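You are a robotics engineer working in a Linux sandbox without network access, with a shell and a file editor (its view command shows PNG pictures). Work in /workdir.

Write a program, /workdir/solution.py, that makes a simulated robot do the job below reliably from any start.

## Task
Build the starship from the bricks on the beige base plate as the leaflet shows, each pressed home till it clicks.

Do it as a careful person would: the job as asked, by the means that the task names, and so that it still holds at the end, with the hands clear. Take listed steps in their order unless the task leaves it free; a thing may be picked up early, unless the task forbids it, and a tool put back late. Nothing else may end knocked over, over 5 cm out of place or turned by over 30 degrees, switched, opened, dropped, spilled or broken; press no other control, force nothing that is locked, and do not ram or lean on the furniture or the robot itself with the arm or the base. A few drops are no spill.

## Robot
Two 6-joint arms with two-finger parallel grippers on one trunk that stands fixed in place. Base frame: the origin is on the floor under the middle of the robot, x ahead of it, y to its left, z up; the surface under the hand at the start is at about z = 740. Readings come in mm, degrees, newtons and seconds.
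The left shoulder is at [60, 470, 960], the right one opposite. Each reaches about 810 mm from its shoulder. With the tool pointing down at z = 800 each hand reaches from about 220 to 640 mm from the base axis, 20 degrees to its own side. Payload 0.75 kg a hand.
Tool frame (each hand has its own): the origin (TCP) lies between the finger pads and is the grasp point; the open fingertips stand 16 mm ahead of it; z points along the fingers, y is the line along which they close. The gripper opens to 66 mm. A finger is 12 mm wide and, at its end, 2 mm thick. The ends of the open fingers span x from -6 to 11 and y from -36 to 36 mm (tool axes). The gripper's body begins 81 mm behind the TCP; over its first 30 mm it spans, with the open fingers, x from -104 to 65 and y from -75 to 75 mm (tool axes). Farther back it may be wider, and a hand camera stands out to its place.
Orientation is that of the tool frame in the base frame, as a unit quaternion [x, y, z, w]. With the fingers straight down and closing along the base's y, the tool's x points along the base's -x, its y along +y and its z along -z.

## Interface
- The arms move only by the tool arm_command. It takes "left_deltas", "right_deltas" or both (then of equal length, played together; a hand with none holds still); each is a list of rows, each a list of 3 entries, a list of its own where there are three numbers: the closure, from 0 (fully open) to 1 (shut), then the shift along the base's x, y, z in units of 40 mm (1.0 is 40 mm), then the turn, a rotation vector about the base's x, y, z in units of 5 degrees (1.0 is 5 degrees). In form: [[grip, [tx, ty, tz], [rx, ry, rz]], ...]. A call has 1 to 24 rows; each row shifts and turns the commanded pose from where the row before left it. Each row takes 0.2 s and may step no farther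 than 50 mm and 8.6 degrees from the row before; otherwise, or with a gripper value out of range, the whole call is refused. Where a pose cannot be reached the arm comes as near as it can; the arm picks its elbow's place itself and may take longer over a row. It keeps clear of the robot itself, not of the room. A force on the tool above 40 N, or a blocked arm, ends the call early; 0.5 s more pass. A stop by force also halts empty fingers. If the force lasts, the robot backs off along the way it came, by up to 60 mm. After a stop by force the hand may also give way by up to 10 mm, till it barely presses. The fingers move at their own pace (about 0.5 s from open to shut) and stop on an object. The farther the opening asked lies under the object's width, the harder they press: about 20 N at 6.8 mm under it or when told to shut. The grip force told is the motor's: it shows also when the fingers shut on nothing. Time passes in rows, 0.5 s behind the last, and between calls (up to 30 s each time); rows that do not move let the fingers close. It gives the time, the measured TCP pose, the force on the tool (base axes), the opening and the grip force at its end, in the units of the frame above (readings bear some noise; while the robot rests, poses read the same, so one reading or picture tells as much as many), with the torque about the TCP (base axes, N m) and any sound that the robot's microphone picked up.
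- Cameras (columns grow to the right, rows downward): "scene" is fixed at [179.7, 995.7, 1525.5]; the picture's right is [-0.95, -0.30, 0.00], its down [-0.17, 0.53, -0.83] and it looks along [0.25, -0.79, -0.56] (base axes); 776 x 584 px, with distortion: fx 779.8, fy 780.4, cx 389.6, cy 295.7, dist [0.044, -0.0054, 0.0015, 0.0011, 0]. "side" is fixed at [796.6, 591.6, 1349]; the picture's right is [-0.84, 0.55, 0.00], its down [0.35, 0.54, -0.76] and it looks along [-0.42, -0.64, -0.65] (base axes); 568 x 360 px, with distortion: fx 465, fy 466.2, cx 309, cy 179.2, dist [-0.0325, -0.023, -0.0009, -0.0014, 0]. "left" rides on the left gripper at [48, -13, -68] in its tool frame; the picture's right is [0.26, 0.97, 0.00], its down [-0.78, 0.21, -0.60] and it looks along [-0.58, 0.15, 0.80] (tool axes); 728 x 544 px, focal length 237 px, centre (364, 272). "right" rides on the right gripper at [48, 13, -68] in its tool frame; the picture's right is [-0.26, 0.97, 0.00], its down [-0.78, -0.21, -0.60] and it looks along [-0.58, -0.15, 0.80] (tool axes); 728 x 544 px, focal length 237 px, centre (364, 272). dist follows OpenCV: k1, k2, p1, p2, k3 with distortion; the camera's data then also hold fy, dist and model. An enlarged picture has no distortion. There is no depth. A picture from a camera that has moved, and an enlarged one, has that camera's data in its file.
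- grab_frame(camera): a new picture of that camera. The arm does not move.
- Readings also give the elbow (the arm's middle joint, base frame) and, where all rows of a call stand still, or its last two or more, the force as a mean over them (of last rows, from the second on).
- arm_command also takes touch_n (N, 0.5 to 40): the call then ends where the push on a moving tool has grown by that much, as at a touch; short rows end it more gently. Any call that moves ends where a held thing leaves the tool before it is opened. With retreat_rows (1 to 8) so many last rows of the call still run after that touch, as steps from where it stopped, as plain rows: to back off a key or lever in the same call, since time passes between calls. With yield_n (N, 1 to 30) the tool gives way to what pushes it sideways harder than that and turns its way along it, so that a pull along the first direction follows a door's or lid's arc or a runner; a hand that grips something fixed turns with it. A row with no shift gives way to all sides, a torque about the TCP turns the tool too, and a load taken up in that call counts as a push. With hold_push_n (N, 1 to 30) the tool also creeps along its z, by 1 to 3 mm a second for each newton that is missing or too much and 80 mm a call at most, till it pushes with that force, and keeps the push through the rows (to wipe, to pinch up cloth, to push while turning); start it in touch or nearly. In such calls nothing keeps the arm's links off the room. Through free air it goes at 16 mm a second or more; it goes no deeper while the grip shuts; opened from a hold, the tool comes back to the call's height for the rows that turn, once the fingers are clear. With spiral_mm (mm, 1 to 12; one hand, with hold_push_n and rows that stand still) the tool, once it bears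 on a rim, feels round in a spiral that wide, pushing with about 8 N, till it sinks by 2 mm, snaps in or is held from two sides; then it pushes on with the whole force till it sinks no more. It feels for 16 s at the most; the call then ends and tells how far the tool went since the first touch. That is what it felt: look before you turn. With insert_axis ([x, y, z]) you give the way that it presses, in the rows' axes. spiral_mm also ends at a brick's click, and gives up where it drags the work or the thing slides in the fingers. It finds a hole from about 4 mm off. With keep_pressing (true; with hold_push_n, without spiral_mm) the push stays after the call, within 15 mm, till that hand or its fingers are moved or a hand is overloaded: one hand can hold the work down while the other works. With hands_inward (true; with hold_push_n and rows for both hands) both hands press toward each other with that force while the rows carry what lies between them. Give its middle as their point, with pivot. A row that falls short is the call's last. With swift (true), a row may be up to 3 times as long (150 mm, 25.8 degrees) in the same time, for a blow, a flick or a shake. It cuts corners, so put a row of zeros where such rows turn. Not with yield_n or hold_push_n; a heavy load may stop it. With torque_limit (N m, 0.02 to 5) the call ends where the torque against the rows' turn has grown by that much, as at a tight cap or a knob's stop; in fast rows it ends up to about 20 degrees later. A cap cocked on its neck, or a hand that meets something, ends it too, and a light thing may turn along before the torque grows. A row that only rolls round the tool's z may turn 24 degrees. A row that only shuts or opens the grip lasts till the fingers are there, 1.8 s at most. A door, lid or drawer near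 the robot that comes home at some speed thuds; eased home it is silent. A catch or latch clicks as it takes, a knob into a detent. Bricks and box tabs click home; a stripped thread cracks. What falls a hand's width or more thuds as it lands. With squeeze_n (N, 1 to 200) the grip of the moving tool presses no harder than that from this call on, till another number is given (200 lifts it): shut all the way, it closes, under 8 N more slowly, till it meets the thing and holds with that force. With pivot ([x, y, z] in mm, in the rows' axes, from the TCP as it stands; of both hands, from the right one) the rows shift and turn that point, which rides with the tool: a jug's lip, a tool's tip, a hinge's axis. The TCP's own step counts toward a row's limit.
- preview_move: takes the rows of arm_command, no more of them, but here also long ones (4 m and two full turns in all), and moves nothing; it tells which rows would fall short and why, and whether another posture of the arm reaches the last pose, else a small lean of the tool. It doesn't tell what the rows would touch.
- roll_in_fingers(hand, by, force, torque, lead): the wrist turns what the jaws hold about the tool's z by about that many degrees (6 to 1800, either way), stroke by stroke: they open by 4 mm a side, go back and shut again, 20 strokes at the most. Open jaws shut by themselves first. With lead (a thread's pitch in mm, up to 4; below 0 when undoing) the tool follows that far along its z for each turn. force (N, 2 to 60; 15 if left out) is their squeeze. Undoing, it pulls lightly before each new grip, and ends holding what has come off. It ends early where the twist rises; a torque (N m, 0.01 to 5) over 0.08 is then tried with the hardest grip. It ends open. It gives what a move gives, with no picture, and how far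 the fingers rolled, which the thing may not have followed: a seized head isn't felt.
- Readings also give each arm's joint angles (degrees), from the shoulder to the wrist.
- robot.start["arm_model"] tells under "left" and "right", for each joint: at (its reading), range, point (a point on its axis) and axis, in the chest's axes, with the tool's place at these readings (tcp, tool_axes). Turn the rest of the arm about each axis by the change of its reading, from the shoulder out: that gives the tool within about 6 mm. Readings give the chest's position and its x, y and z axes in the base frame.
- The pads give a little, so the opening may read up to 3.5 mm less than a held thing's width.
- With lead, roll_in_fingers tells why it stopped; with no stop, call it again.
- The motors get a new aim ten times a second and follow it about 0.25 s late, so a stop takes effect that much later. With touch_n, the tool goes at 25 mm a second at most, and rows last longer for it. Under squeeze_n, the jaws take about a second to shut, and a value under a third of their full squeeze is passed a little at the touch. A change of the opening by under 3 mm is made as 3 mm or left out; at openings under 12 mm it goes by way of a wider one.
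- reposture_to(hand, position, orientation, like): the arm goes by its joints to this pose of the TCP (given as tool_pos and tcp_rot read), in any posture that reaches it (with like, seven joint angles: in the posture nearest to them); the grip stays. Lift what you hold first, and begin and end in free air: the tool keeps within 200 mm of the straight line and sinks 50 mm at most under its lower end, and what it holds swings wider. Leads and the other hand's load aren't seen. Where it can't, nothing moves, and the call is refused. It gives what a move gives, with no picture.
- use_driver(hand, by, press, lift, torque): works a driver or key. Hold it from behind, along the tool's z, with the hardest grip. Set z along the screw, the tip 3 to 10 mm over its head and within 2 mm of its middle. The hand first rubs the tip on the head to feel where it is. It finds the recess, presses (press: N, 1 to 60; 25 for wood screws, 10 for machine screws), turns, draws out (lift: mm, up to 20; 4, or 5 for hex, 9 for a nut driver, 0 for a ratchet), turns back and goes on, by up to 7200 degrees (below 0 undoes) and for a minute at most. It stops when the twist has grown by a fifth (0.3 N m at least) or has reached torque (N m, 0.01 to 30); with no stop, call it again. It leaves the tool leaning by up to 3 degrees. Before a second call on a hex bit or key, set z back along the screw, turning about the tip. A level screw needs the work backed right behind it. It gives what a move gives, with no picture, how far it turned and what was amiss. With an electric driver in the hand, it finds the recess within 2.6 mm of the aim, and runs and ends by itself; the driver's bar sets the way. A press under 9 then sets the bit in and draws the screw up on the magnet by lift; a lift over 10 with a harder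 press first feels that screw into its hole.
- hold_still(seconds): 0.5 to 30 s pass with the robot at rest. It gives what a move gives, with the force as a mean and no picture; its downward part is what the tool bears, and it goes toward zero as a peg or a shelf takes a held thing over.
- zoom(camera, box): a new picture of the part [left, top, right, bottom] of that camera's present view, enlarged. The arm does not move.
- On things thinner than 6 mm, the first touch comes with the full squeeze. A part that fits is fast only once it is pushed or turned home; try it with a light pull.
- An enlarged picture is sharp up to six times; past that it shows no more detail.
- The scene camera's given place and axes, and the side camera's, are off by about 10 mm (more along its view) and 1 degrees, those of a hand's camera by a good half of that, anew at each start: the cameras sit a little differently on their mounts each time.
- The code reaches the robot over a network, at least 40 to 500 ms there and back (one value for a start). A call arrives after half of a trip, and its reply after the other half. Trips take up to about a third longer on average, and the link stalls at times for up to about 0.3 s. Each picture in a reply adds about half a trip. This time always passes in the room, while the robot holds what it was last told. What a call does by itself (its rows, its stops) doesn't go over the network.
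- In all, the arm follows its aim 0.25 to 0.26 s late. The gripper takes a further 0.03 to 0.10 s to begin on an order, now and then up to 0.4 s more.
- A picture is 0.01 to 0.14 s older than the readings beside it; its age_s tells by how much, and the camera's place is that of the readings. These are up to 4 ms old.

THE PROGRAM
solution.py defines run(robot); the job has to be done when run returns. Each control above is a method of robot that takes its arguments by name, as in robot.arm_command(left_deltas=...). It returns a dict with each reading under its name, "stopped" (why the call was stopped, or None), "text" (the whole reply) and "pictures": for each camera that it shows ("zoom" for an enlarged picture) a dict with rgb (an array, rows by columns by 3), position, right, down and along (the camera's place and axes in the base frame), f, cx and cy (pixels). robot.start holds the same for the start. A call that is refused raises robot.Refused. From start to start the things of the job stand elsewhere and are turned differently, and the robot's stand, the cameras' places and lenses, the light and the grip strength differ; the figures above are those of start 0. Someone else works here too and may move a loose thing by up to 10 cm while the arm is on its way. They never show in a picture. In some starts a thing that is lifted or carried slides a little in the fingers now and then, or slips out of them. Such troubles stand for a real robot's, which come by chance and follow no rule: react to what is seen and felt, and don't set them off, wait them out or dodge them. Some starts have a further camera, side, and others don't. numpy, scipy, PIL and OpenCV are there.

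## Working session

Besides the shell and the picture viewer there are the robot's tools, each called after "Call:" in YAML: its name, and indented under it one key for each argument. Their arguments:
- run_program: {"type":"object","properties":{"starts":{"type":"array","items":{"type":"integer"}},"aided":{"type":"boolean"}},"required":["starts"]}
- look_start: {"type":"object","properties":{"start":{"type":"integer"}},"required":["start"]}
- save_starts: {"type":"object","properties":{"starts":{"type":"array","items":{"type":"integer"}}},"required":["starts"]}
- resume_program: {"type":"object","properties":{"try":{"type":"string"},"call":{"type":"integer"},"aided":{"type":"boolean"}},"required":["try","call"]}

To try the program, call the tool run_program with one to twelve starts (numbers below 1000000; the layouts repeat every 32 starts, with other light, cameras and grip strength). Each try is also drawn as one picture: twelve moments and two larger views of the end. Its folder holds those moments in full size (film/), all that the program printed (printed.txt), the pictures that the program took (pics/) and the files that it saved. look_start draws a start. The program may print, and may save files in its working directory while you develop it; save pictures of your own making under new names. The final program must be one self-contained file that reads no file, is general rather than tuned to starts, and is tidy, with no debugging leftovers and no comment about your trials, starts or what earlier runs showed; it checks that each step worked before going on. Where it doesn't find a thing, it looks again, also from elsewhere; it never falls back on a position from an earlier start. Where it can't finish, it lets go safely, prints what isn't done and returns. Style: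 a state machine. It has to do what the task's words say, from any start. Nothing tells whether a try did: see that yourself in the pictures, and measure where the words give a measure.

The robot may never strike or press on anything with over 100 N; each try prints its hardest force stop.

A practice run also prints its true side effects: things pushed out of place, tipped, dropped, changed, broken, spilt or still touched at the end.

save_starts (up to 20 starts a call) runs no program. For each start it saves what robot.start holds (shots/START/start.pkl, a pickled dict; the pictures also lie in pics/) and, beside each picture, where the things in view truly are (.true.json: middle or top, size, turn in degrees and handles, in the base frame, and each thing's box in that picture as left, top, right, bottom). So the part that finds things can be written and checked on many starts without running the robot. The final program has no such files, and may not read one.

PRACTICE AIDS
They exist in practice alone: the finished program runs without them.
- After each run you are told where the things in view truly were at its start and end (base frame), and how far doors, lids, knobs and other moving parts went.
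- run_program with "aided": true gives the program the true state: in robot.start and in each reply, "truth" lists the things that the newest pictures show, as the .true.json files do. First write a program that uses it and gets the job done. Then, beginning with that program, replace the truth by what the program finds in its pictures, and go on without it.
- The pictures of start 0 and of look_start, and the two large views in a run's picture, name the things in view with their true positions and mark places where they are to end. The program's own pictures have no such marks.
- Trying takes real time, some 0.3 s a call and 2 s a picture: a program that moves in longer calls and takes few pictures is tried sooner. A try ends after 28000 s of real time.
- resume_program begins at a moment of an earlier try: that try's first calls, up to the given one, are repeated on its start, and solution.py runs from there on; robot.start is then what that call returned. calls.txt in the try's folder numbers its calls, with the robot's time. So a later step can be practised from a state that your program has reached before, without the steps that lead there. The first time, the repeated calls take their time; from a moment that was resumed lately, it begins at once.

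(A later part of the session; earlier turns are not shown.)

```bash
cd /workdir; tail -75 runs/032_start45/log.txt | grep -v "^  File\|^    \|^Traceback" | cut -c1-210
```

```text
[902] INSPECT t=1451 black round for 9 at [382.  18. 754.]: right cost 3.8 tilt 10 heading 61 twist 0 opening 24
[906]    id 906 [382.  18. 754.] black round 0.70 [ 0.4  0.2 -0.6] down [-0. -0. -1.] 1.4s
[906] GRASP t=1463 black round for 9 at [382.  18. 754.]: right cost 3.8 tilt 10 heading 60 twist 0 opening 24 corr [ 0.2  0.3 -0.6]
[912]    settle True 0 [-0.4  0.6 -0.5  0.2  0.2  0.2]
[915]    hold True 0.82 [-0.5  0.   0.9  0.5 -0.8 -0.2] y 0.03 w 14.2 32.9
[915] APPROACH t=1475 cost 3.9
[915]    corners [(-1, -1), (1, -1)] tilt 9 heading 79 bearing 39 J [ 37.  54.  58.   6.  63. -42.] away [ 0. -1.]
[918]    hold True 0.67 [-0.2 -0.1  1.1  0.   0.6 -1.6] y -0.09 w 14.6 33.2
[918]    approach out [0.10 1.36] h 27.52 rot [ 8.5 -7.5  1.7]  b 0.67 pl 0.81 0.84 [-0.4  0.5  0.6 -0.1] Fz 1.9
[918] LAND t=1479 
[918]    corners [(-1, -1), (1, -1)] tilt 9 heading 77 bearing 39 J [ 37.  53.  59.   7.  62. -41.] away [ 0. -1.]
[922]    land     out [1.22 3.15] h -0.41 rot [ 8.6 -6.9 -0.3]  b 0.67 pl 0.76 0.84 [-0.9 -1.2  0.1  0.3] Fz 3.2
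[923]       slide meant [-2.1 -4.1] got [-2.4 -4.7  0.4] joints [  21   16  -12    5 -131   -5]
[925]    hold True 0.59 [-0.2 -0.   0.1 -0.2 -2.1 -0.2] y -0.14 w 14.6 33.6
[925]    hook     out [-0.31 -0.67] h -0.13 rot [11.6 -7.8 -0.4]  b 0.59 pl 0.75 0.82 [-0.9 -1.4 -0.1  0.4] Fz 2.4
[926]       slide meant [1.2 1.6] got [ 0.9  1.8 -0.1] joints [-14   0 -12  15  76  -5]
[928]    hook     out [-0.31 -0.70] h -0.16 rot [11.2 -7.2 -0.3]  b 0.59 pl 0.75 0.82 [ 0.9  1.9 -0.1 -0.2] Fz 6.1
[931]    hold True 0.60 [ 0.9  0.4 -1.4 -1.4 -0.6 -1. ] y 0.26 w 14.6 32.7
[931]    level    out [0.27 0.69] h 1.33 rot [1.2 0.9 0.9] mid h 1.36 mis 0.46 b 0.60 pl 0.77 0.85 [-0.5 -1.1 -0.3  0.4] Fz 3.5
[932]    wiggle F [5.0, 2.9, 5.9]
[934]    level    out [0.25 0.69] h 1.22 rot [1.2 0.6 1.1] mid h 1.27 mis 0.51 b 0.60 pl 0.75 0.84 [-1.9 -1.7 -0.  -1.2] Fz 5.9
[935]    wiggle F [-5.4, -3.9, 4.2]
[937]    level    out [0.32 0.69] h 1.09 rot [1.1 0.9 0.6] mid h 1.10 mis 0.68 b 0.60 pl 0.76 0.85 [ 1.3  0.4  0.3 -0.5] Fz 4.2
[937] LAND t=1503 
[937]    PRY
[938]    push 8 F [4.4, 2.7, 7.1]
[940]    push 0 F [3.5, 2.5, 0.6]
[940]    pried F [3.5, 2.5, 0.6] w 14.6
[940]    corners [(-1, -1), (1, -1)] tilt 7 heading 75 bearing 39 J [ 38.  55.  55.   3.  65. -36.] away [ 0. -1.]
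[943]    hold True 0.58 [ -1.4  -0.2   0.3   0.7 -15.8   0.8] y 0.02 w 14.6 33.5
[943]    land     out [-0.57 0.48] h 18.68 rot [24.6 -8.6  0.3]  b 0.58 pl 0.13 0.17 [0. 0. 0. 0.] LOST Fz -1.8
[943] APPROACH t=1511 cost 63.5
[943]    corners [(-1, -1)] tilt -8 heading 76 bearing 39 J [ 41.  84.  -3.  -6. 107. -33.] away [ 0. -1.]
[946]    approach out [2.41 3.93] h 23.34 rot [ 8.7 -6.7 -0.2]  b 0.58 pl 0.14 0.12 [0. 0. 0. 0.] LOST Fz 0.6
[954]    find_plate False [0. 0. 0. 0. 0. 0.]
[954] Traceback (most recent call last):
RuntimeError: plate lost

[954] Traceback (most recent call last):
RuntimeError: plate lost

[954] built 13 t=1553 real=4030 grasp=23 missed=0 set_down=9 dropped=0 lost=0 search=1 regrip=0 land=16 hook=38 level=15 press=14 tamp=9 stop=0
[954] {'reposture_to': 33, 'reposture_to#': 26, 'arm_command': 2754, 'arm_command#': 544, 'zoom': 796, 'zoom#': 384} cpu 250 21:20:39
```

```bash
cd /workdir; wc -l src/*.py; ls dev; cat build.sh; cat dev/guard.py
```

```text
    91 src/a_base.py
   156 src/b_shapes.py
   259 src/c_picture.py
   388 src/d_arm.py
   235 src/e_finding.py
   366 src/f_chart.py
   288 src/g_plan.py
   622 src/h_build.py
  2405 total
_resume.py
an7.py
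an7b.py
an7c.py
an7d.py
an8.py
an9.py
base0.py
bias.py
body1.py
body2.py
body3.py
body4.py
body5.py
col1.py
col2.py
col3.py
col4.py
col5.py
col6.py
coll.py
common1.py
crop.py
crop2.py
data.py
dry.py
ed.py
env.py
err1.py
err2.py
exp1.py
exp10.py
exp11.py
exp12.py
exp13.py
exp14.py
exp15.py
exp16.py
exp17.py
exp2.py
exp3.py
exp4.py
exp5.py
exp6.py
exp7.py
exp8.py
exp9.py
fing1.py
flip1.py
flip2.py
g1.py
geo1.py
guard.py
id2.py
ident.py
ident1.py
ident2.py
ident3.py
ident4.py
k1.py
kin0.py
lab.py
mkresume.py
mont.py
p1.py
p2.py
plate1.py
pre.py
quick.py
s1.py
s2.py
s3.py
s4.py
s5.py
see.py
short.py
slope1.py
smoke.py
smoke2.py
snap.py
summ.py
t1.py
timing.py
trace.py
truth.py
v1.py
v2.py
v3.py
v4.py
#!/bin/bash
# usage: build.sh [dev files appended after src]
cd /workdir; cat src/*.py "$@" > solution.py; python3 -m py_compile solution.py && wc -l solution.py

# ---- development only: abort guards ----
TIME_LIMIT = 2600
PROGRESS = [0, 0]
@wrap_(Builder, 'find_plate')
def _(inner, self):
    r = inner(self)
    if r is None: raise RuntimeError('plate lost')
    return r
@wrap_(Builder, 'again')
def _(inner, self, name, limit):
    t, n = self.arm.reply['time'], len(self.scene.built)
    if n > PROGRESS[0]: PROGRESS[:] = n, t
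    if t - PROGRESS[1] > (380 if n else 700): raise RuntimeError('no progress')
    return inner(self, name, limit)
```

```bash
cd /workdir; sed -n 1,520p src/h_build.py
```

```text
# ---------------------------------------------------------------------------
# The state machine
# ---------------------------------------------------------------------------

TIME_LIMIT = 6000.0
CELLS = [np.array([x, y, BOARD_Z]) for y, xs in ((-450, (320, 480, 640)), (-150, (640, 480, 320)),
                                                 (150, (320, 480, 640)), (450, (640, 480, 320))) for x in xs]
FARTHEST = 780.0            # from a shoulder, that a brick can be taken
BOTTOM = -Z * HEIGHT / 2
ENGAGED = 1.0               # how high a brick stands on its studs once they have entered it
DIPPED = 1.4                # how low its pivot is once the corner has dipped between them


def around(point, half_x, half_y):
    return point + box_corners((-half_x, -half_y, 0), (half_x, half_y, 0))


def backed_off(tool, distance):
    """The tool raised square to the line along which its fingers close."""
    return shifted(tool, distance * unit(Z - tool[:3, 1] * tool[2, 1]))


class Seat:
    """How a brick stands to its place on the plate, in the frame of that place."""

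    def __init__(self, place, brick, eye):
        self.pose = inverse(place) @ brick
        self.height = self.offset(BOTTOM)[2]
        angles = turn_of(self.pose[:3, :3])
        self.yaw, self.tilt = angles[2], np.linalg.norm(angles[:2])
        self.sight = apply(self.pose, BOTTOM) - apply(inverse(place), eye)

    def offset(self, point):
        return apply(self.pose, point) - point

    def misfit(self, height):
        """Its sideways offset if it stands that high; a picture tells depth less well than the rest."""
        return np.linalg.norm((self.offset(BOTTOM) - self.sight * (self.height - height) / self.sight[2])[:2])


class Builder:
    """Each state is a method that returns the next state:

    calibrate_cameras > calibrate_arms > survey > identify > lay_out > choose > inspect > grasp > weigh, then either
    set_down > choose, or approach > land > hook > level > press > release > verify (> tamp > verify) > accept > choose.
    A brick that isn't where it should be leads to lost, or search, > survey; the last part or try leads to finish.
    """

    def __init__(self, robot):
        self.sounds, self.tries = Counter(), Counter()      # both since the last part was done
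        self.arms = [Arm(robot, side, self.sounds) for side in ("left", "right")]
        self.arm, self.scene = self.arms[0], Scene()
        self.planner = Planner(self.scene, self.arms)
        self.cells, self.suspects, self.spots = CELLS, [], []       # where to look: roughly, at any rate, if need be
        self.home = self.last_place = self.plan = self.correction = None
        self.held = self.cell = self.corner = self.seat = self.touched_at = None
        self.on_studs = False       # the held brick may have taken hold of studs
        self.unsure = False         # a brick has popped loose, and a later click may be its own

    def run(self):
        state = self.calibrate_cameras
        while state is not None:
            try:
                state = state()
            except Dropped:
                state = self.dropped
            except (self.arm.robot.Refused, ValueError, cv2.error):
                state = self.recover if self.again("recover", 6) else None
            if state is not None and self.arm.reply["time"] > TIME_LIMIT:
                state = self.finish
        for part in LEAFLET:
            if part not in self.scene.built:
                print(f"Not done: {part}.")

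    def again(self, name, limit):
        """Counts a try; tells whether it is within the limit."""
        self.tries[name] += 1
        return self.tries[name] <= limit

    @property
    def clicked(self):
        return self.sounds["click"] > self.sounds["pop"]

    # ---- Moving and looking ----

    def travel(self, target):
        load = [apply(self.held, self.plan.brick.shape.extremes)] if self.arm.loaded else []
        return any(self.arm.travel(target, self.scene.ceiling, load, clearance) for clearance in (20.0, 60.0))

    def park(self):
        target = pose(tool_rotation(0), (300, 400 * self.arm.sign, 980))
        if self.arm.tool[2, 3] < 900:
            self.travel(target)
        self.arm.swing(target)

    def use(self, arm):
        if arm is not self.arm:
            self.park()
            self.arm = arm

    def nearest_arm(self, point):
        return min(self.arms, key=lambda arm: np.linalg.norm(point - arm.chain.shoulder) - 15 * (arm is self.arm))

    def face(self, point, distance, tilt=12, swing=0.0):
        """Takes the hand camera to where it sees a point from this distance, clear of the fingers."""
        arm, tools = self.arm, []
        for angle in range(tilt, 56, 3):
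            rotation = tool_rotation(arm.chain.bearing(point) + swing, angle)
            tools.append(pose(rotation, point - rotation @ (distance * turn(-Y * 12) @ Z + arm.mount[:3, 3])))
        if not arm.loaded:
            arm.set_opening(FULL_OPENING)
        self.travel(tools[(arm.chain.strain(np.array(tools)).clip(max=HOPELESS) + 0.3 * np.arange(len(tools))).argmin()])

    def look(self, points):
        """A picture around the points, without the brick in the hand."""
        picture = self.arm.look(points)
        if self.arm.loaded:
            picture = picture.without([apply(self.arm.tool @ self.held, self.plan.brick.shape.extremes)], 0.5)
        return picture

    def find_plate(self):
        """Looks for the plate near its last place, then farther off. Returns the picture that shows it, or None."""
        scene = self.scene
        for distance, reach, swing in ((210, 25, 0), (330, 110, 0), (330, 110, -35), (330, 110, 35)):
            self.face(scene.plate[:3, 3], distance, swing=swing)
            picture = self.look(around(scene.plate[:3, 3], 70 + reach, 70 + reach))
            fit = search_plate(picture, scene.parts(), levelled(scene.plate), reach)
            if fit.share > 0.5 and fit.outline > 0.5:
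                if np.linalg.norm(difference(fit.pose, scene.plate)[:2]) > 30:
                    self.home = levelled(fit.pose)
                scene.plate = fit.pose
                return picture
        return None

    def track(self, picture, guess):
        """Follows the plate in a picture from close by."""
        parts = self.scene.parts()
        fit = count_studs(picture, parts, track_plate(picture, parts, guess), guess)
        if fit.share < 0.55 or fit.outline < 0.55:
            fit = max(fit, search_plate(picture, parts, guess, 20), key=lambda f: f.score)
        if fit.share > 0.42:
            self.scene.plate = fit.pose
        return fit.share > 0.42

    def measure_hold(self, guesses=(), blockers=()):
        """Finds from a close-up how the brick sits in the fingers; without guesses, whether it has slid in them."""
        arm, brick = self.arm, self.plan.brick
        picture = arm.look(apply(arm.tool @ self.held, 1.5 * brick.shape.corners)).unmasked()
        blockers, starts = [*arm.fingers(0.8), *blockers], guesses or [self.held]
        before = rate_pose(picture, [(brick.shape, np.eye(4))], arm.tool @ self.held, blockers)
        steps = [np.zeros(6)] + [sign * step for step in np.diag([2.5, 0, 2.5, 0, 8, 0])[[0, 2, 4]] for sign in (1, -1)]
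        fit = Fit(before.pose)
        for step, start in itertools.product(steps, starts):
            fit = max(fit, fit_brick(picture, brick, arm.tool @ nudged(start, step), blockers), key=lambda f: f.score)
            if not guesses and fit.share > brick.share - 0.08:
                break
        if fit.share > 0.4 and (guesses or fit.share > before.share + 0.04):
            self.held, brick.share = inverse(arm.tool) @ fit.pose, fit.share
        return fit.share > 0.4

    def watch(self, wide=False):
        """Measures the held brick against its place on the plate."""
        arm, scene, guess = self.arm, self.scene, self.scene.plate
        if self.touched_at is not None:
            guess = shifted(guess, (apply(arm.tool @ self.held, BOTTOM) - self.touched_at) * (0.5, 0.5, 0))
        near = pose(turn(Z * heading_of(-arm.tool[:3, 0])), apply(guess @ self.cell, BOTTOM))
        region = apply(guess, PLATE_CORNERS) if wide else apply(near, box_corners((-55, -48, 0), (25, 48, 0)))
        picture = self.look(region)
        seen = self.track(picture, guess) & self.measure_hold(blockers=scene.blockers())
        self.seat = Seat(scene.plate @ self.cell, arm.tool @ self.held, picture.eye)
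        self.touched_at = apply(arm.tool @ self.held, BOTTOM) if self.seat.height < 8 else None
        return seen

    def over_cell(self, height, outward, lean=1.0):
        """The tool's pose with the brick leaning on its low corner, which is so far above and outside its place."""
        leaned = leaning(self.plan.brick.shape, self.corner, lean)
        return self.scene.plate @ self.cell @ shifted(leaned, np.r_[outward * self.corner, height]) @ inverse(self.held)

    def pry(self):
        """Rolls the held brick off the studs, toward the plate's middle; bearing down keeps the plate flat."""
        arm, brick = self.arm, self.arm.tool @ self.held
        if self.on_studs:
            self.on_studs = False
            side = np.copysign(1, (self.scene.plate[:3, 3] - brick[:3, 3]) @ brick[:3, 1])
            edge = apply(self.held, BOTTOM + Y * side * self.plan.brick.shape.high[1])
            arm.push(8, edge, pause=0)
            arm.turn_about(edge, np.outer((4, 8, 13, 18, 18, 18), -side * brick[:3, 0]))
            arm.push(0, edge)

    def plate_rose(self, height):
        """Whether the plate has come along with a brick that was lifted so high."""
        scene = self.scene
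        picture = self.look(apply(scene.plate, PLATE_CORNERS))
        stayed, rose = (track_plate(picture, scene.parts(), shifted(scene.plate, Z * lift)) for lift in (0, height))
        return rose.share > max(stayed.share, 0.42)

    def seen_in_place(self, picture):
        scene, brick = self.scene, self.plan.brick
        brick.pose = scene.plate @ self.cell
        fit = fit_brick(picture, brick, brick.pose, scene.blockers())
        self.seat = Seat(brick.pose, fit.pose, picture.eye)
        return fit.share > 0.4 and self.seat.misfit(0.5) < 1.5 and abs(self.seat.yaw) < 6 and self.seat.tilt < 8

    def let_go(self, opening):
        arm = self.arm
        arm.loaded = self.on_studs = False
        arm.move_fingers(min(opening, FULL_OPENING), squeeze_n=200)
        arm.glide(backed_off(arm.tool, 40), stride=10, learn=False)

    def note_brick(self, picture, spot, reach, known=None, leaning=()):
        """Puts the brick that a picture shows near a spot on record, in place of the known one. Returns it or None."""
        scene = self.scene
        brick = scene.identify(picture, spot, reach, known, leaning if known is None else [known.shape])
        if known in scene.bricks:
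            scene.bricks.remove(known)
        if brick is None:
            self.last_place = spot
            return None
        if known is not None:
            brick.moves, brick.failed = known.moves, known.failed
        seen, brick.pose = brick.pose, scene.rested(brick, picture.eye)
        self.correction = seen[:3, 3] - brick.pose[:3, 3]
        scene.bricks.append(brick)
        return brick

    def note_released(self):
        """Looks where the brick lies that the hand has just let go."""
        brick = self.plan.brick
        brick.moves += 1
        place = brick.pose[:3, 3]
        found = self.note_brick(self.arm.look(around(place, 50, 50)), place, 20, brick)
        return self.choose if found else self.lost

    def glance(self, spots):
        """Notes the bricks that are in plain view at these spots, looking at several from one place."""
        scene = self.scene
        while spots := [spot for spot in spots if not scene.explains(spot)]:
            first = min(spots, key=lambda spot: np.linalg.norm(spot - self.arm.tool[:3, 3])
                        + 1000 * (self.nearest_arm(spot) is not self.arm))
            group = [spot for spot in spots if np.linalg.norm(spot - first) < 150]
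            spots = [spot for spot in spots if np.linalg.norm(spot - first) >= 150]
            self.use(self.nearest_arm(first))
            self.face((np.min(group, axis=0) + np.max(group, axis=0)) / 2, 240)
            for spot in itertools.filterfalse(scene.explains, group):
                picture = self.arm.look(around(spot, 50, 50))
                brick = self.note_brick(picture, spot, 20)
                if brick and not picture.shows(apply(brick.pose, brick.shape.outline + 7 * unit(brick.shape.outline))).all():
                    scene.bricks.remove(brick)

    def strays(self):
        """The spots where something loose lies on the plate."""
        self.use(self.nearest_arm(self.scene.plate[:3, 3]))
        picture = self.find_plate()
        return [] if picture is None else self.scene.strays(picture)

    # ---- States: getting to know the robot and the table ----

    def calibrate_cameras(self):
        for self.arm in self.arms:
            self.park()
        for self.arm in self.arms:
            for heading in (0, 40, -40):
                self.arm.swing(pose(tool_rotation(heading, 0.4 * abs(heading)), (300, 400 * self.arm.sign, 980)))
                if self.arm.calibrate_camera():
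                    break
        return self.calibrate_arms

    def calibrate_arms(self):
        """Both arms look at the plate from several sides; their joint readings are corrected to agree."""
        if not self.again("calibrate", 4):
            return self.finish
        scene, views, misfits = self.scene, [], []
        scene.plate, turned = None, 20 * (self.tries["calibrate"] - 1)
        for arm in sorted(self.arms, key=lambda arm: arm is not self.arm):
            self.use(arm)
            arm.set_opening(FULL_OPENING)
            self.travel(pose(tool_rotation((turned - 30) * arm.sign, 10), (430 - 2 * turned, 100 * arm.sign, 1030)))
            spotted = spot_plate(arm.zoom([0, 0, *arm.lens.size]))
            if spotted is not None and scene.plate is not None:
                spotted = max(spotted @ yawed((0, 90, 180, 270)), key=lambda p: p[:3, 0] @ scene.plate[:3, 0])
            scene.plate = scene.plate if spotted is None else spotted
            if scene.plate is None:
                return self.calibrate_arms
            for distance, tilt, swing in ((290, 0, 0), (210, 10, -40), (210, 10, 40), (240, 30, 0), (180, -10, 0)):
                reach = 20 if sum(view[0] is arm for view in views) > 1 else 40
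                self.face(scene.plate[:3, 3], distance, tilt, swing)
                picture = arm.look(apply(scene.plate, PLATE_CORNERS * (0.9 + reach / 100)))
                fit = search_plate(picture, scene.parts(), scene.plate, reach)
                if fit.share > 0.5:
                    views.append((arm, arm.joints, inverse(picture.camera) @ fit.pose))
                    scene.plate, misfits = calibrate_joints(self.arms, views, scene.plate)
        if min(sum(view[0] is arm for view in views) for arm in self.arms) < 3 or np.median(misfits) > 3.5:
            return self.calibrate_arms
        return self.survey

    def survey(self):
        """Charts the table, or a part of it, and marks the spots where something small lies."""
        scene, chart, searches = self.scene, Chart(), self.tries["search"]
        for cell in sorted(self.cells, key=lambda cell: cell[1] * self.arm.sign < 0):
            self.use(self.nearest_arm(cell))
            self.face(cell, 330, 0, -(0.5, 0.0, 1.0)[searches % 3] * self.arm.chain.bearing(cell))
            chart.add(self.arm.look(around(cell, 125, 160)), cell)
        if self.cells is CELLS:
            scene.take_over(chart)
        if scene.board is None:
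            return self.search
        ignored = scene.clutter | scene.taken(4) | chart.filled(apply(scene.plate, PLATE.corners), 8)
        spots = [scene.on_ground(spot) for spot in chart.spots(ignored, 0.05 if searches < 2 else 0.02)[:45]]
        self.spots = [spot for spot in spots if np.linalg.norm(spot - self.nearest_arm(spot).chain.shoulder) < FARTHEST]
        return self.identify

    def identify(self):
        """Finds out what lies at the spots. Those that stay unclear get a close look while a brick is missing."""
        scene, searches = self.scene, self.tries["search"]
        if self.home is None and not searches:
            self.glance(self.spots)
        on_ship = [scene.on_top(apply(scene.plate, part.cell[:3, 3])) for part in scene.built[::-1] if searches]
        for index, spot in enumerate(self.suspects + self.spots + on_ship):
            if (index < len(self.suspects) or scene.missing()) and not scene.explains(spot):
                self.use(self.nearest_arm(spot))
                self.face(spot, 170, swing=(0, -30, 30)[searches % 3])
                self.note_brick(self.arm.look(around(spot, 50, 50)), spot, 20, leaning=scene.missing())
        if self.home is not None:
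            return self.choose
        return self.search if not searches and any(map(scene.surplus, LEAFLET)) else self.lay_out

    def lay_out(self):
        """Chooses which way the ship points on the plate, and where the plate is kept while it is built."""
        self.scene.plate, self.home = self.planner.lay_out()
        return self.choose

    def lost(self):
        """Looks for a brick around the place where it was last."""
        scene, place = self.scene, self.last_place
        if not self.again("lost", 8):
            return self.search
        self.cells, self.suspects = [np.r_[place[:2], BOARD_Z]], []
        if np.linalg.norm((place - scene.plate[:3, 3])[:2]) < 150:
            self.suspects = self.strays()
        self.suspects.append(scene.on_top(place))
        return self.survey

    def search(self):
        """Looks everywhere for what is missing; what is doubtful, and every other time all, is identified afresh."""
        if not self.again("search", 5):
            return self.finish
        scene = self.scene
        doubtful = [brick for brick in scene.bricks if self.tries["search"] % 2 == 0 or scene.surplus(brick) > 0]
        scene.bricks = [brick for brick in scene.bricks if brick not in doubtful]
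        self.cells = CELLS
        self.suspects = self.strays() + sorted((brick.pose[:3, 3] for brick in doubtful), key=lambda place: place[1])
        return self.survey

    # ---- States: taking a brick ----

    def choose(self):
        """Picks the easiest part of the step that is due, unless another brick has to be moved first."""
        scene = self.scene
        left = [part for part in LEAFLET if part not in scene.built]
        if not left or not self.again("choose", 25):
            return self.finish
        options = [(brick, part) for part in left for brick in scene.bricks
                   if part.step == left[0].step and same_kind(brick, part)]
        strays = [brick for brick in scene.bricks if scene.on_plate(brick)]
        if strays:
            options = [option for option in options if strays == [option[0]]] or [(brick, None) for brick in strays]
        plans = [plan for plan in itertools.starmap(self.planner.picking, options) if plan.cost < np.inf]
        if not plans or scene.surplus(plans[0].brick) > 0 and self.tries["search"] < 1:
            return self.search
        self.plan = min(plans, key=lambda plan: plan.cost + 0.3 * (plan.arm is not self.arm) + 30 * max(0.75 - plan.brick.share, 0))
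        if self.plan.cramped and self.again("clear", 3):
            plans = [self.planner.picking(brick, None) for brick in scene.neighbours(self.plan.brick)]
            self.plan = min([plan for plan in plans if plan.cost < np.inf and not plan.cramped],
                            key=lambda plan: plan.cost, default=self.plan)
        self.tries["inspect"] = 0
        return self.inspect

    def inspect(self):
        """Makes sure of the brick from just above it, and plans the grip anew."""
        plan, place = self.plan, self.plan.brick.pose[:3, 3]
        self.use(plan.arm)
        self.arm.set_opening(min(max(plan.opening, 44.0), FULL_OPENING))
        if not self.travel(backed_off(plan.brick.pose @ plan.askew, 32)):
            plan.brick.failed.append(plan.brick.pose @ plan.askew)
        brick = self.note_brick(self.arm.look(around(place, 42, 42)), place, 16, plan.brick)
        if brick is None:
            return self.lost
        if not same_kind(brick, plan.brick) or self.scene.on_plate(brick) != self.scene.on_plate(plan.brick):
            return self.choose
        self.plan = self.planner.picking(brick, plan.part, self.arm)
        if self.plan.cost == np.inf or self.plan.cramped > plan.cramped:
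            return self.choose
        change = difference(brick.pose @ self.plan.askew, plan.brick.pose @ plan.askew)
        if self.plan.arm is self.arm and np.linalg.norm(change[3:]) < 20:
            return self.grasp
        return self.inspect if self.again("inspect", 3) else self.choose

    def grasp(self):
        plan, arm, brick = self.plan, self.arm, self.plan.brick
        seen = shifted(brick.pose, self.correction)
        arm.glide(backed_off(seen @ plan.askew, 28), pause=0)
        arm.move_fingers(min(plan.opening, FULL_OPENING))
        for height in (13.0, 1.0):
            if not arm.glide(backed_off(seen @ plan.askew, height), stride=5):
                return self.missed
            fit = fit_brick(arm.look(apply(seen, 1.6 * brick.shape.corners)).unmasked(), brick, seen, arm.fingers())
            if fit.share < 0.4:
                return self.missed
            seen = pose(seen[:3, :3], fit.pose[:3, 3])
        arm.settle(seen @ plan.askew, TIPS, np.array([2.0, 2.0, 0.9, 3, 3, 5]), rounds=5)
        arm.move_fingers(0.0)
        if arm.opening < 7:
            return self.missed
        self.held, self.correction = inverse(plan.held), inverse(arm.tool) @ seen
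        self.scene.bricks.remove(brick)
        arm.loaded, self.on_studs = True, self.scene.on_plate(brick) and brick.pose[2, 2] > 0.99
        return self.weigh

    def missed(self):
        plan = self.plan
        plan.brick.failed.append(plan.brick.pose @ plan.askew)
        self.let_go(plan.opening)
        return self.note_released()

    def weigh(self):
        """Lifts the brick, sees how it sits in the fingers, and decides whether it can be pressed on like that."""
        plan, arm, brick = self.plan, self.arm, self.plan.brick
        taken_at, from_studs = arm.tool, self.on_studs
        self.pry()
        arm.glide_through([shifted(arm.tool, Z * 6), shifted(taken_at, Z * 28)], stride=7)
        if from_studs and self.plate_rose(28) or not self.measure_hold([self.held, self.correction]):
            arm.glide(taken_at, stride=7)
            return self.missed
        if plan.part is None:
            return self.set_down
        cost, self.cell = (column[0] for column in self.planner.placing(arm, inverse(self.held)[None], plan.part))
        if cost > SET_DOWN and cost > self.planner.setting_down(arm, brick, self.held, plan.part)[0]:
            return self.set_down
        self.tries["approach"] = self.tries["land"] = self.tries["tamp"] = 0
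        return self.approach

    def set_down(self):
        """Puts the brick on a free spot, turned so that it is easier to take from there."""
        arm, brick = self.arm, self.plan.brick
        self.pry()
        target = self.planner.setting_down(arm, brick, self.held, self.plan.part)[1]
        if not self.travel(shifted(target, Z * 14)) and self.again("set down", 3):
            brick.failed.append(target)
            return self.set_down
        arm.glide(shifted(target, -Z), stride=4, learn=False)
        brick.pose = arm.tool @ self.held
        self.let_go(arm.opening + 12)
        brick.pose = self.scene.fallen(brick)
        return self.note_released()

    def dropped(self):
        """The brick has left the fingers: it is looked for below them."""
        self.last_place = apply(self.arm.tool, self.held[:3, 3])
        self.let_go(RELEASE_OPENING)
        return self.lost

    # ---- States: pressing it on ----

    def approach(self):
        """Brings the brick over its place and finds the plate beneath it."""
        self.pry()
        self.touched_at = None
        self.corner = self.planner.low_corners(self.arm, self.held, self.plan.part, self.cell)[0]
        if self.again("approach", 4):
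            self.travel(self.over_cell(26, 2.0))
            if self.watch(wide=True):
                return self.land
            if self.find_plate() is not None:
                return self.approach
        return self.regrip

    def regrip(self):
        """The brick doesn't go on with this grip, so another will be preferred."""
        self.planner.failed.append(self.scene.plate @ self.cell @ inverse(self.held))
        return self.set_down

    def land(self):
        """Comes down leaning, so that the low corner dips between the studs a little outside its place."""
        arm, self.touched_at, self.tries["hook"] = self.arm, None, 0
        if not self.again("land", 5):
            return self.regrip
        self.pry()
        corners = self.planner.low_corners(arm, self.held, self.plan.part, self.cell)
        self.corner = corners[(self.tries["land"] - 1) // 2 % len(corners)]
        clear = 1.1 + 1.6 * np.abs(self.scene.away_from_neighbour(self.plan.part) @ self.cell[:3, :2])
        if self.tries["land"] > 1:
            arm.glide_through([shifted(arm.tool, Z * 6), self.over_cell(20, clear)], stride=6)
            if not self.watch():
                return self.approach
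        arm.glide(self.over_cell(8, clear), stride=4)
        arm.glide_through([self.over_cell(4, clear), self.over_cell(-1.2, np.minimum(clear, 1.4))], stride=2.7, learn=False)
        return self.hook if self.watch() else self.approach

    def hook(self):
        """Draws the low corner in against its stud; if it hasn't dipped, it is first moved over the gap."""
        pivot = pivot_of(self.plan.brick.shape, self.corner)
        offset = self.seat.offset(pivot)
        outward, dipped = offset[:2] * self.corner, offset[2] < DIPPED
        if dipped and np.abs(outward + 0.05).max() < 0.45 + 0.13 * self.tries["hook"]:
            return self.level
        if offset[2] > 4.5 or np.abs(outward).max() > 4.5 or not self.again("hook", 5):
            return self.land
        goal = np.minimum(outward, 0) - 0.9 if dipped and outward.min() > -0.6 else 0.9
        self.arm.slide(apply(self.held, pivot), (self.scene.plate @ self.cell)[:3, :2] @ ((goal - outward) * self.corner))
        return self.hook if self.watch() else self.approach

    def level(self):
        """Rights the brick about its low corner under a light load, and twists it if the studs don't enter."""
        arm, shape, self.on_studs = self.arm, self.plan.brick.shape, True
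        arm.glide_through([self.over_cell(-3.0, -0.5, lean) for lean in np.linspace(1, 0, 7)], learn=False)
        for twists_left in (2, 1, 0):
            if not self.watch():
                return self.approach
```

```bash
cd /workdir; sed -n 520,640p src/h_build.py; cat src/a_base.py
```

```text
                return self.approach
            if self.seat.misfit(ENGAGED) < 0.45 and abs(self.seat.yaw) < 1.3 and self.seat.height < 1.5:
                return self.press
            if self.clicked and self.seat.misfit(0.5) < 1.5:
                return self.release
            if self.seat.misfit(STUD_HEIGHT) > 1.1 or self.seat.height > 3:
                break
            if twists_left:
                arm.wiggle(apply(self.held, BOTTOM), Z * (6 - 0.7 * shape.length), -Z * self.seat.yaw)
        return self.press if self.seat.misfit(ENGAGED) < 0.45 and self.seat.height < 2 else self.land

    def press(self):
        """Bears down on the brick till it clicks, is well on its studs, or slides in the fingers."""
        arm, held, point = self.arm, self.held, apply(self.held, BOTTOM)
        for force in (15, 21):
            if self.clicked or not arm.push(force, point) or self.clicked or not self.watch():
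                break
            if self.seat.height > 1.3 and (force > 15 or self.seat.misfit(STUD_HEIGHT) > 0.6):
                arm.push(2, point)
                return self.land
            if np.linalg.norm(difference(self.held, held)[:3]) > 1.0 or self.seat.height < 0.8 < self.plan.brick.shape.length - 2:
                break
        arm.push(2, point)
        return self.release

    def release(self):
        """Lets go; if the plate has wandered, it is first slid back by the brick, in a grip too light to pry."""
        arm, scene, brick = self.arm, self.scene, self.plan.brick
        drift = difference(self.home, scene.plate) * (1, 1, 0, 0, 0, 1)
        if max(np.linalg.norm(drift[:2]) / 12, abs(drift[5]) / 7) > (1 if self.cell[2, 3] < HEIGHT else 2):
            on_hand = inverse(arm.tool) @ scene.plate
            arm.move_fingers(0.0, squeeze_n=6)
            arm.glide(nudged(scene.plate, drift + (0, 0, 1.5, 0, 0, 0)) @ inverse(on_hand), stride=3, learn=False)
            scene.plate = arm.tool @ on_hand
        brick.pose = arm.tool @ self.held
        self.let_go(RELEASE_OPENING + 2 * (brick.shape.form == "round"))
        return self.verify

    def verify(self):
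        """A part is done when it has clicked and is seen in its place."""
        scene, brick = self.scene, self.plan.brick
        picture = self.arm.look(apply(scene.plate, PLATE_CORNERS))
        if not (self.track(picture.without([apply(brick.pose, brick.shape.extremes)], 1.0), scene.plate)
                and self.seen_in_place(picture)):
            picture = self.find_plate()
            if picture is None:
                return self.finish
            if not self.seen_in_place(picture):
                return self.note_released()
        return self.accept if self.clicked and (self.tries["tamp"] or not self.unsure) else self.tamp

    def tamp(self):
        """Presses on the brick with the fingertips, rocking them; after a pop, also on the parts around it."""
        arm, scene = self.arm, self.scene
        ways = self.planner.tampings(arm, self.plan.part, self.cell, scene.built if self.sounds["pop"] else [])
        if not self.again("tamp", len(ways)):
            return self.accept if self.sounds["click"] else self.note_released()
        tool, point, forces = ways[self.tries["tamp"] - 1]
        step = arm.miss(scene.plate @ tool, point)
        if np.linalg.norm(step[:3]) > 60 or np.linalg.norm(step[3:]) > 25:
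            self.travel(shifted(scene.plate @ tool, Z * 34))
            self.track(arm.look(apply(scene.plate, PLATE_CORNERS)), scene.plate)
        target, clicks = scene.plate @ tool, self.sounds["click"]
        arm.move_fingers(TAMP_OPENING)
        arm.glide_through([shifted(target, Z * 20), shifted(target, Z * 7)], stride=8)
        arm.settle(shifted(target, Z * 5), point, np.array([1.2, 1.2, 2.5, 3, 3, 5]), rounds=4)
        arm.glide(shifted(target, -Z * 2.5), stride=3, learn=False)
        for force in forces:
            if not arm.push(force, point) or self.sounds["click"] > clicks:
                break
            if not arm.wiggle(point, 5 * np.cross(target[:3, 1], Z)) or self.sounds["click"] > clicks:
                break
        arm.push(0, point, pause=0)
        arm.glide(shifted(target, Z * 20), stride=12, learn=False, pause=0)
        arm.set_opening(44.0)
        self.travel(backed_off(scene.plate @ self.cell @ inverse(self.held), 40))
        return self.verify

    def accept(self):
        self.scene.built.append(self.plan.part)
        self.unsure |= not self.clicked
        for record in (self.sounds, self.tries, self.planner.failed):
            record.clear()
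        return self.choose

    def recover(self):
        """A move was refused or a picture made no sense: what is held is put down, and the table is looked over."""
        self.arm.aim_guessed = True
        if self.tries["recover"] > 3:
            return self.finish
        if self.arm.loaded:
            return self.set_down
        return self.calibrate_arms if self.home is None else self.search

    def finish(self):
        """Puts down what is held and takes the hands away."""
        while self.arm.loaded:
            self.set_down()
        self.park()


def run(robot):
    Builder(robot).run()
import functools
import itertools
from collections import Counter
from dataclasses import dataclass, field

import cv2
import numpy as np
from scipy.optimize import least_squares
from scipy.spatial import ConvexHull
from scipy.spatial.transform import Rotation

# ---------------------------------------------------------------------------
# Poses (4 x 4 matrices, mm) and angles (degrees)
# ---------------------------------------------------------------------------

X, Y, Z = np.eye(3)


def unit(v):
    v = np.asarray(v, float)
    return v / np.maximum(np.linalg.norm(v, axis=-1, keepdims=True), 1e-9)


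def dot(a, b):
    return (a * b).sum(-1)


def turn(vector):
    """Rotation matrix of a rotation vector in degrees."""
    return cv2.Rodrigues(np.radians(np.asarray(vector, float)))[0]


def turn_of(rotation):
    """Rotation vector, in degrees, of a rotation matrix."""
    return Rotation.from_matrix(rotation).as_rotvec(degrees=True)


def pose(rotation=None, place=(0, 0, 0)):
    result = np.eye(4)
    if rotation is not None:
        result[:3, :3] = rotation
    result[:3, 3] = place
    return result


def inverse(p):
    return pose(p[:3, :3].T, -p[:3, :3].T @ p[:3, 3])


def apply(p, points):
    return np.asarray(points, float) @ p[:3, :3].T + p[:3, 3]


def nudged(p, step):
    """The pose shifted by step[:3] and turned about its own origin by step[3:], in the outer axes."""
    return pose(turn(step[3:]) @ p[:3, :3], p[:3, 3] + step[:3])


def shifted(p, shift):
    return pose(p[:3, :3], p[:3, 3] + shift)


def difference(a, b):
    """The step that nudges pose b onto pose a."""
    return np.r_[a[:3, 3] - b[:3, 3], turn_of(a[:3, :3] @ b[:3, :3].T)]


def heading_of(v):
    return np.degrees(np.arctan2(v[1], v[0]))


def angle_between(a, b):
    return np.degrees(np.arccos(np.clip(unit(a) @ unit(b), -1, 1)))


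def wrap(angle):
    return (angle + 180) % 360 - 180


def turn_onto(a, b):
    """The smallest rotation that takes direction a to direction b."""
    axis = np.cross(a, b)
    if np.linalg.norm(axis) < 1e-9:
        axis = np.cross(a, X if abs(unit(a)[0]) < 0.9 else Y)
    return turn(unit(axis) * angle_between(a, b))


def tool_rotation(heading, tilt=0.0):
    """Fingers down and tilted toward the heading, closing across it."""
    return turn(Z * heading) @ turn(-Y * tilt) @ np.diag([-1.0, 1.0, -1.0])
```

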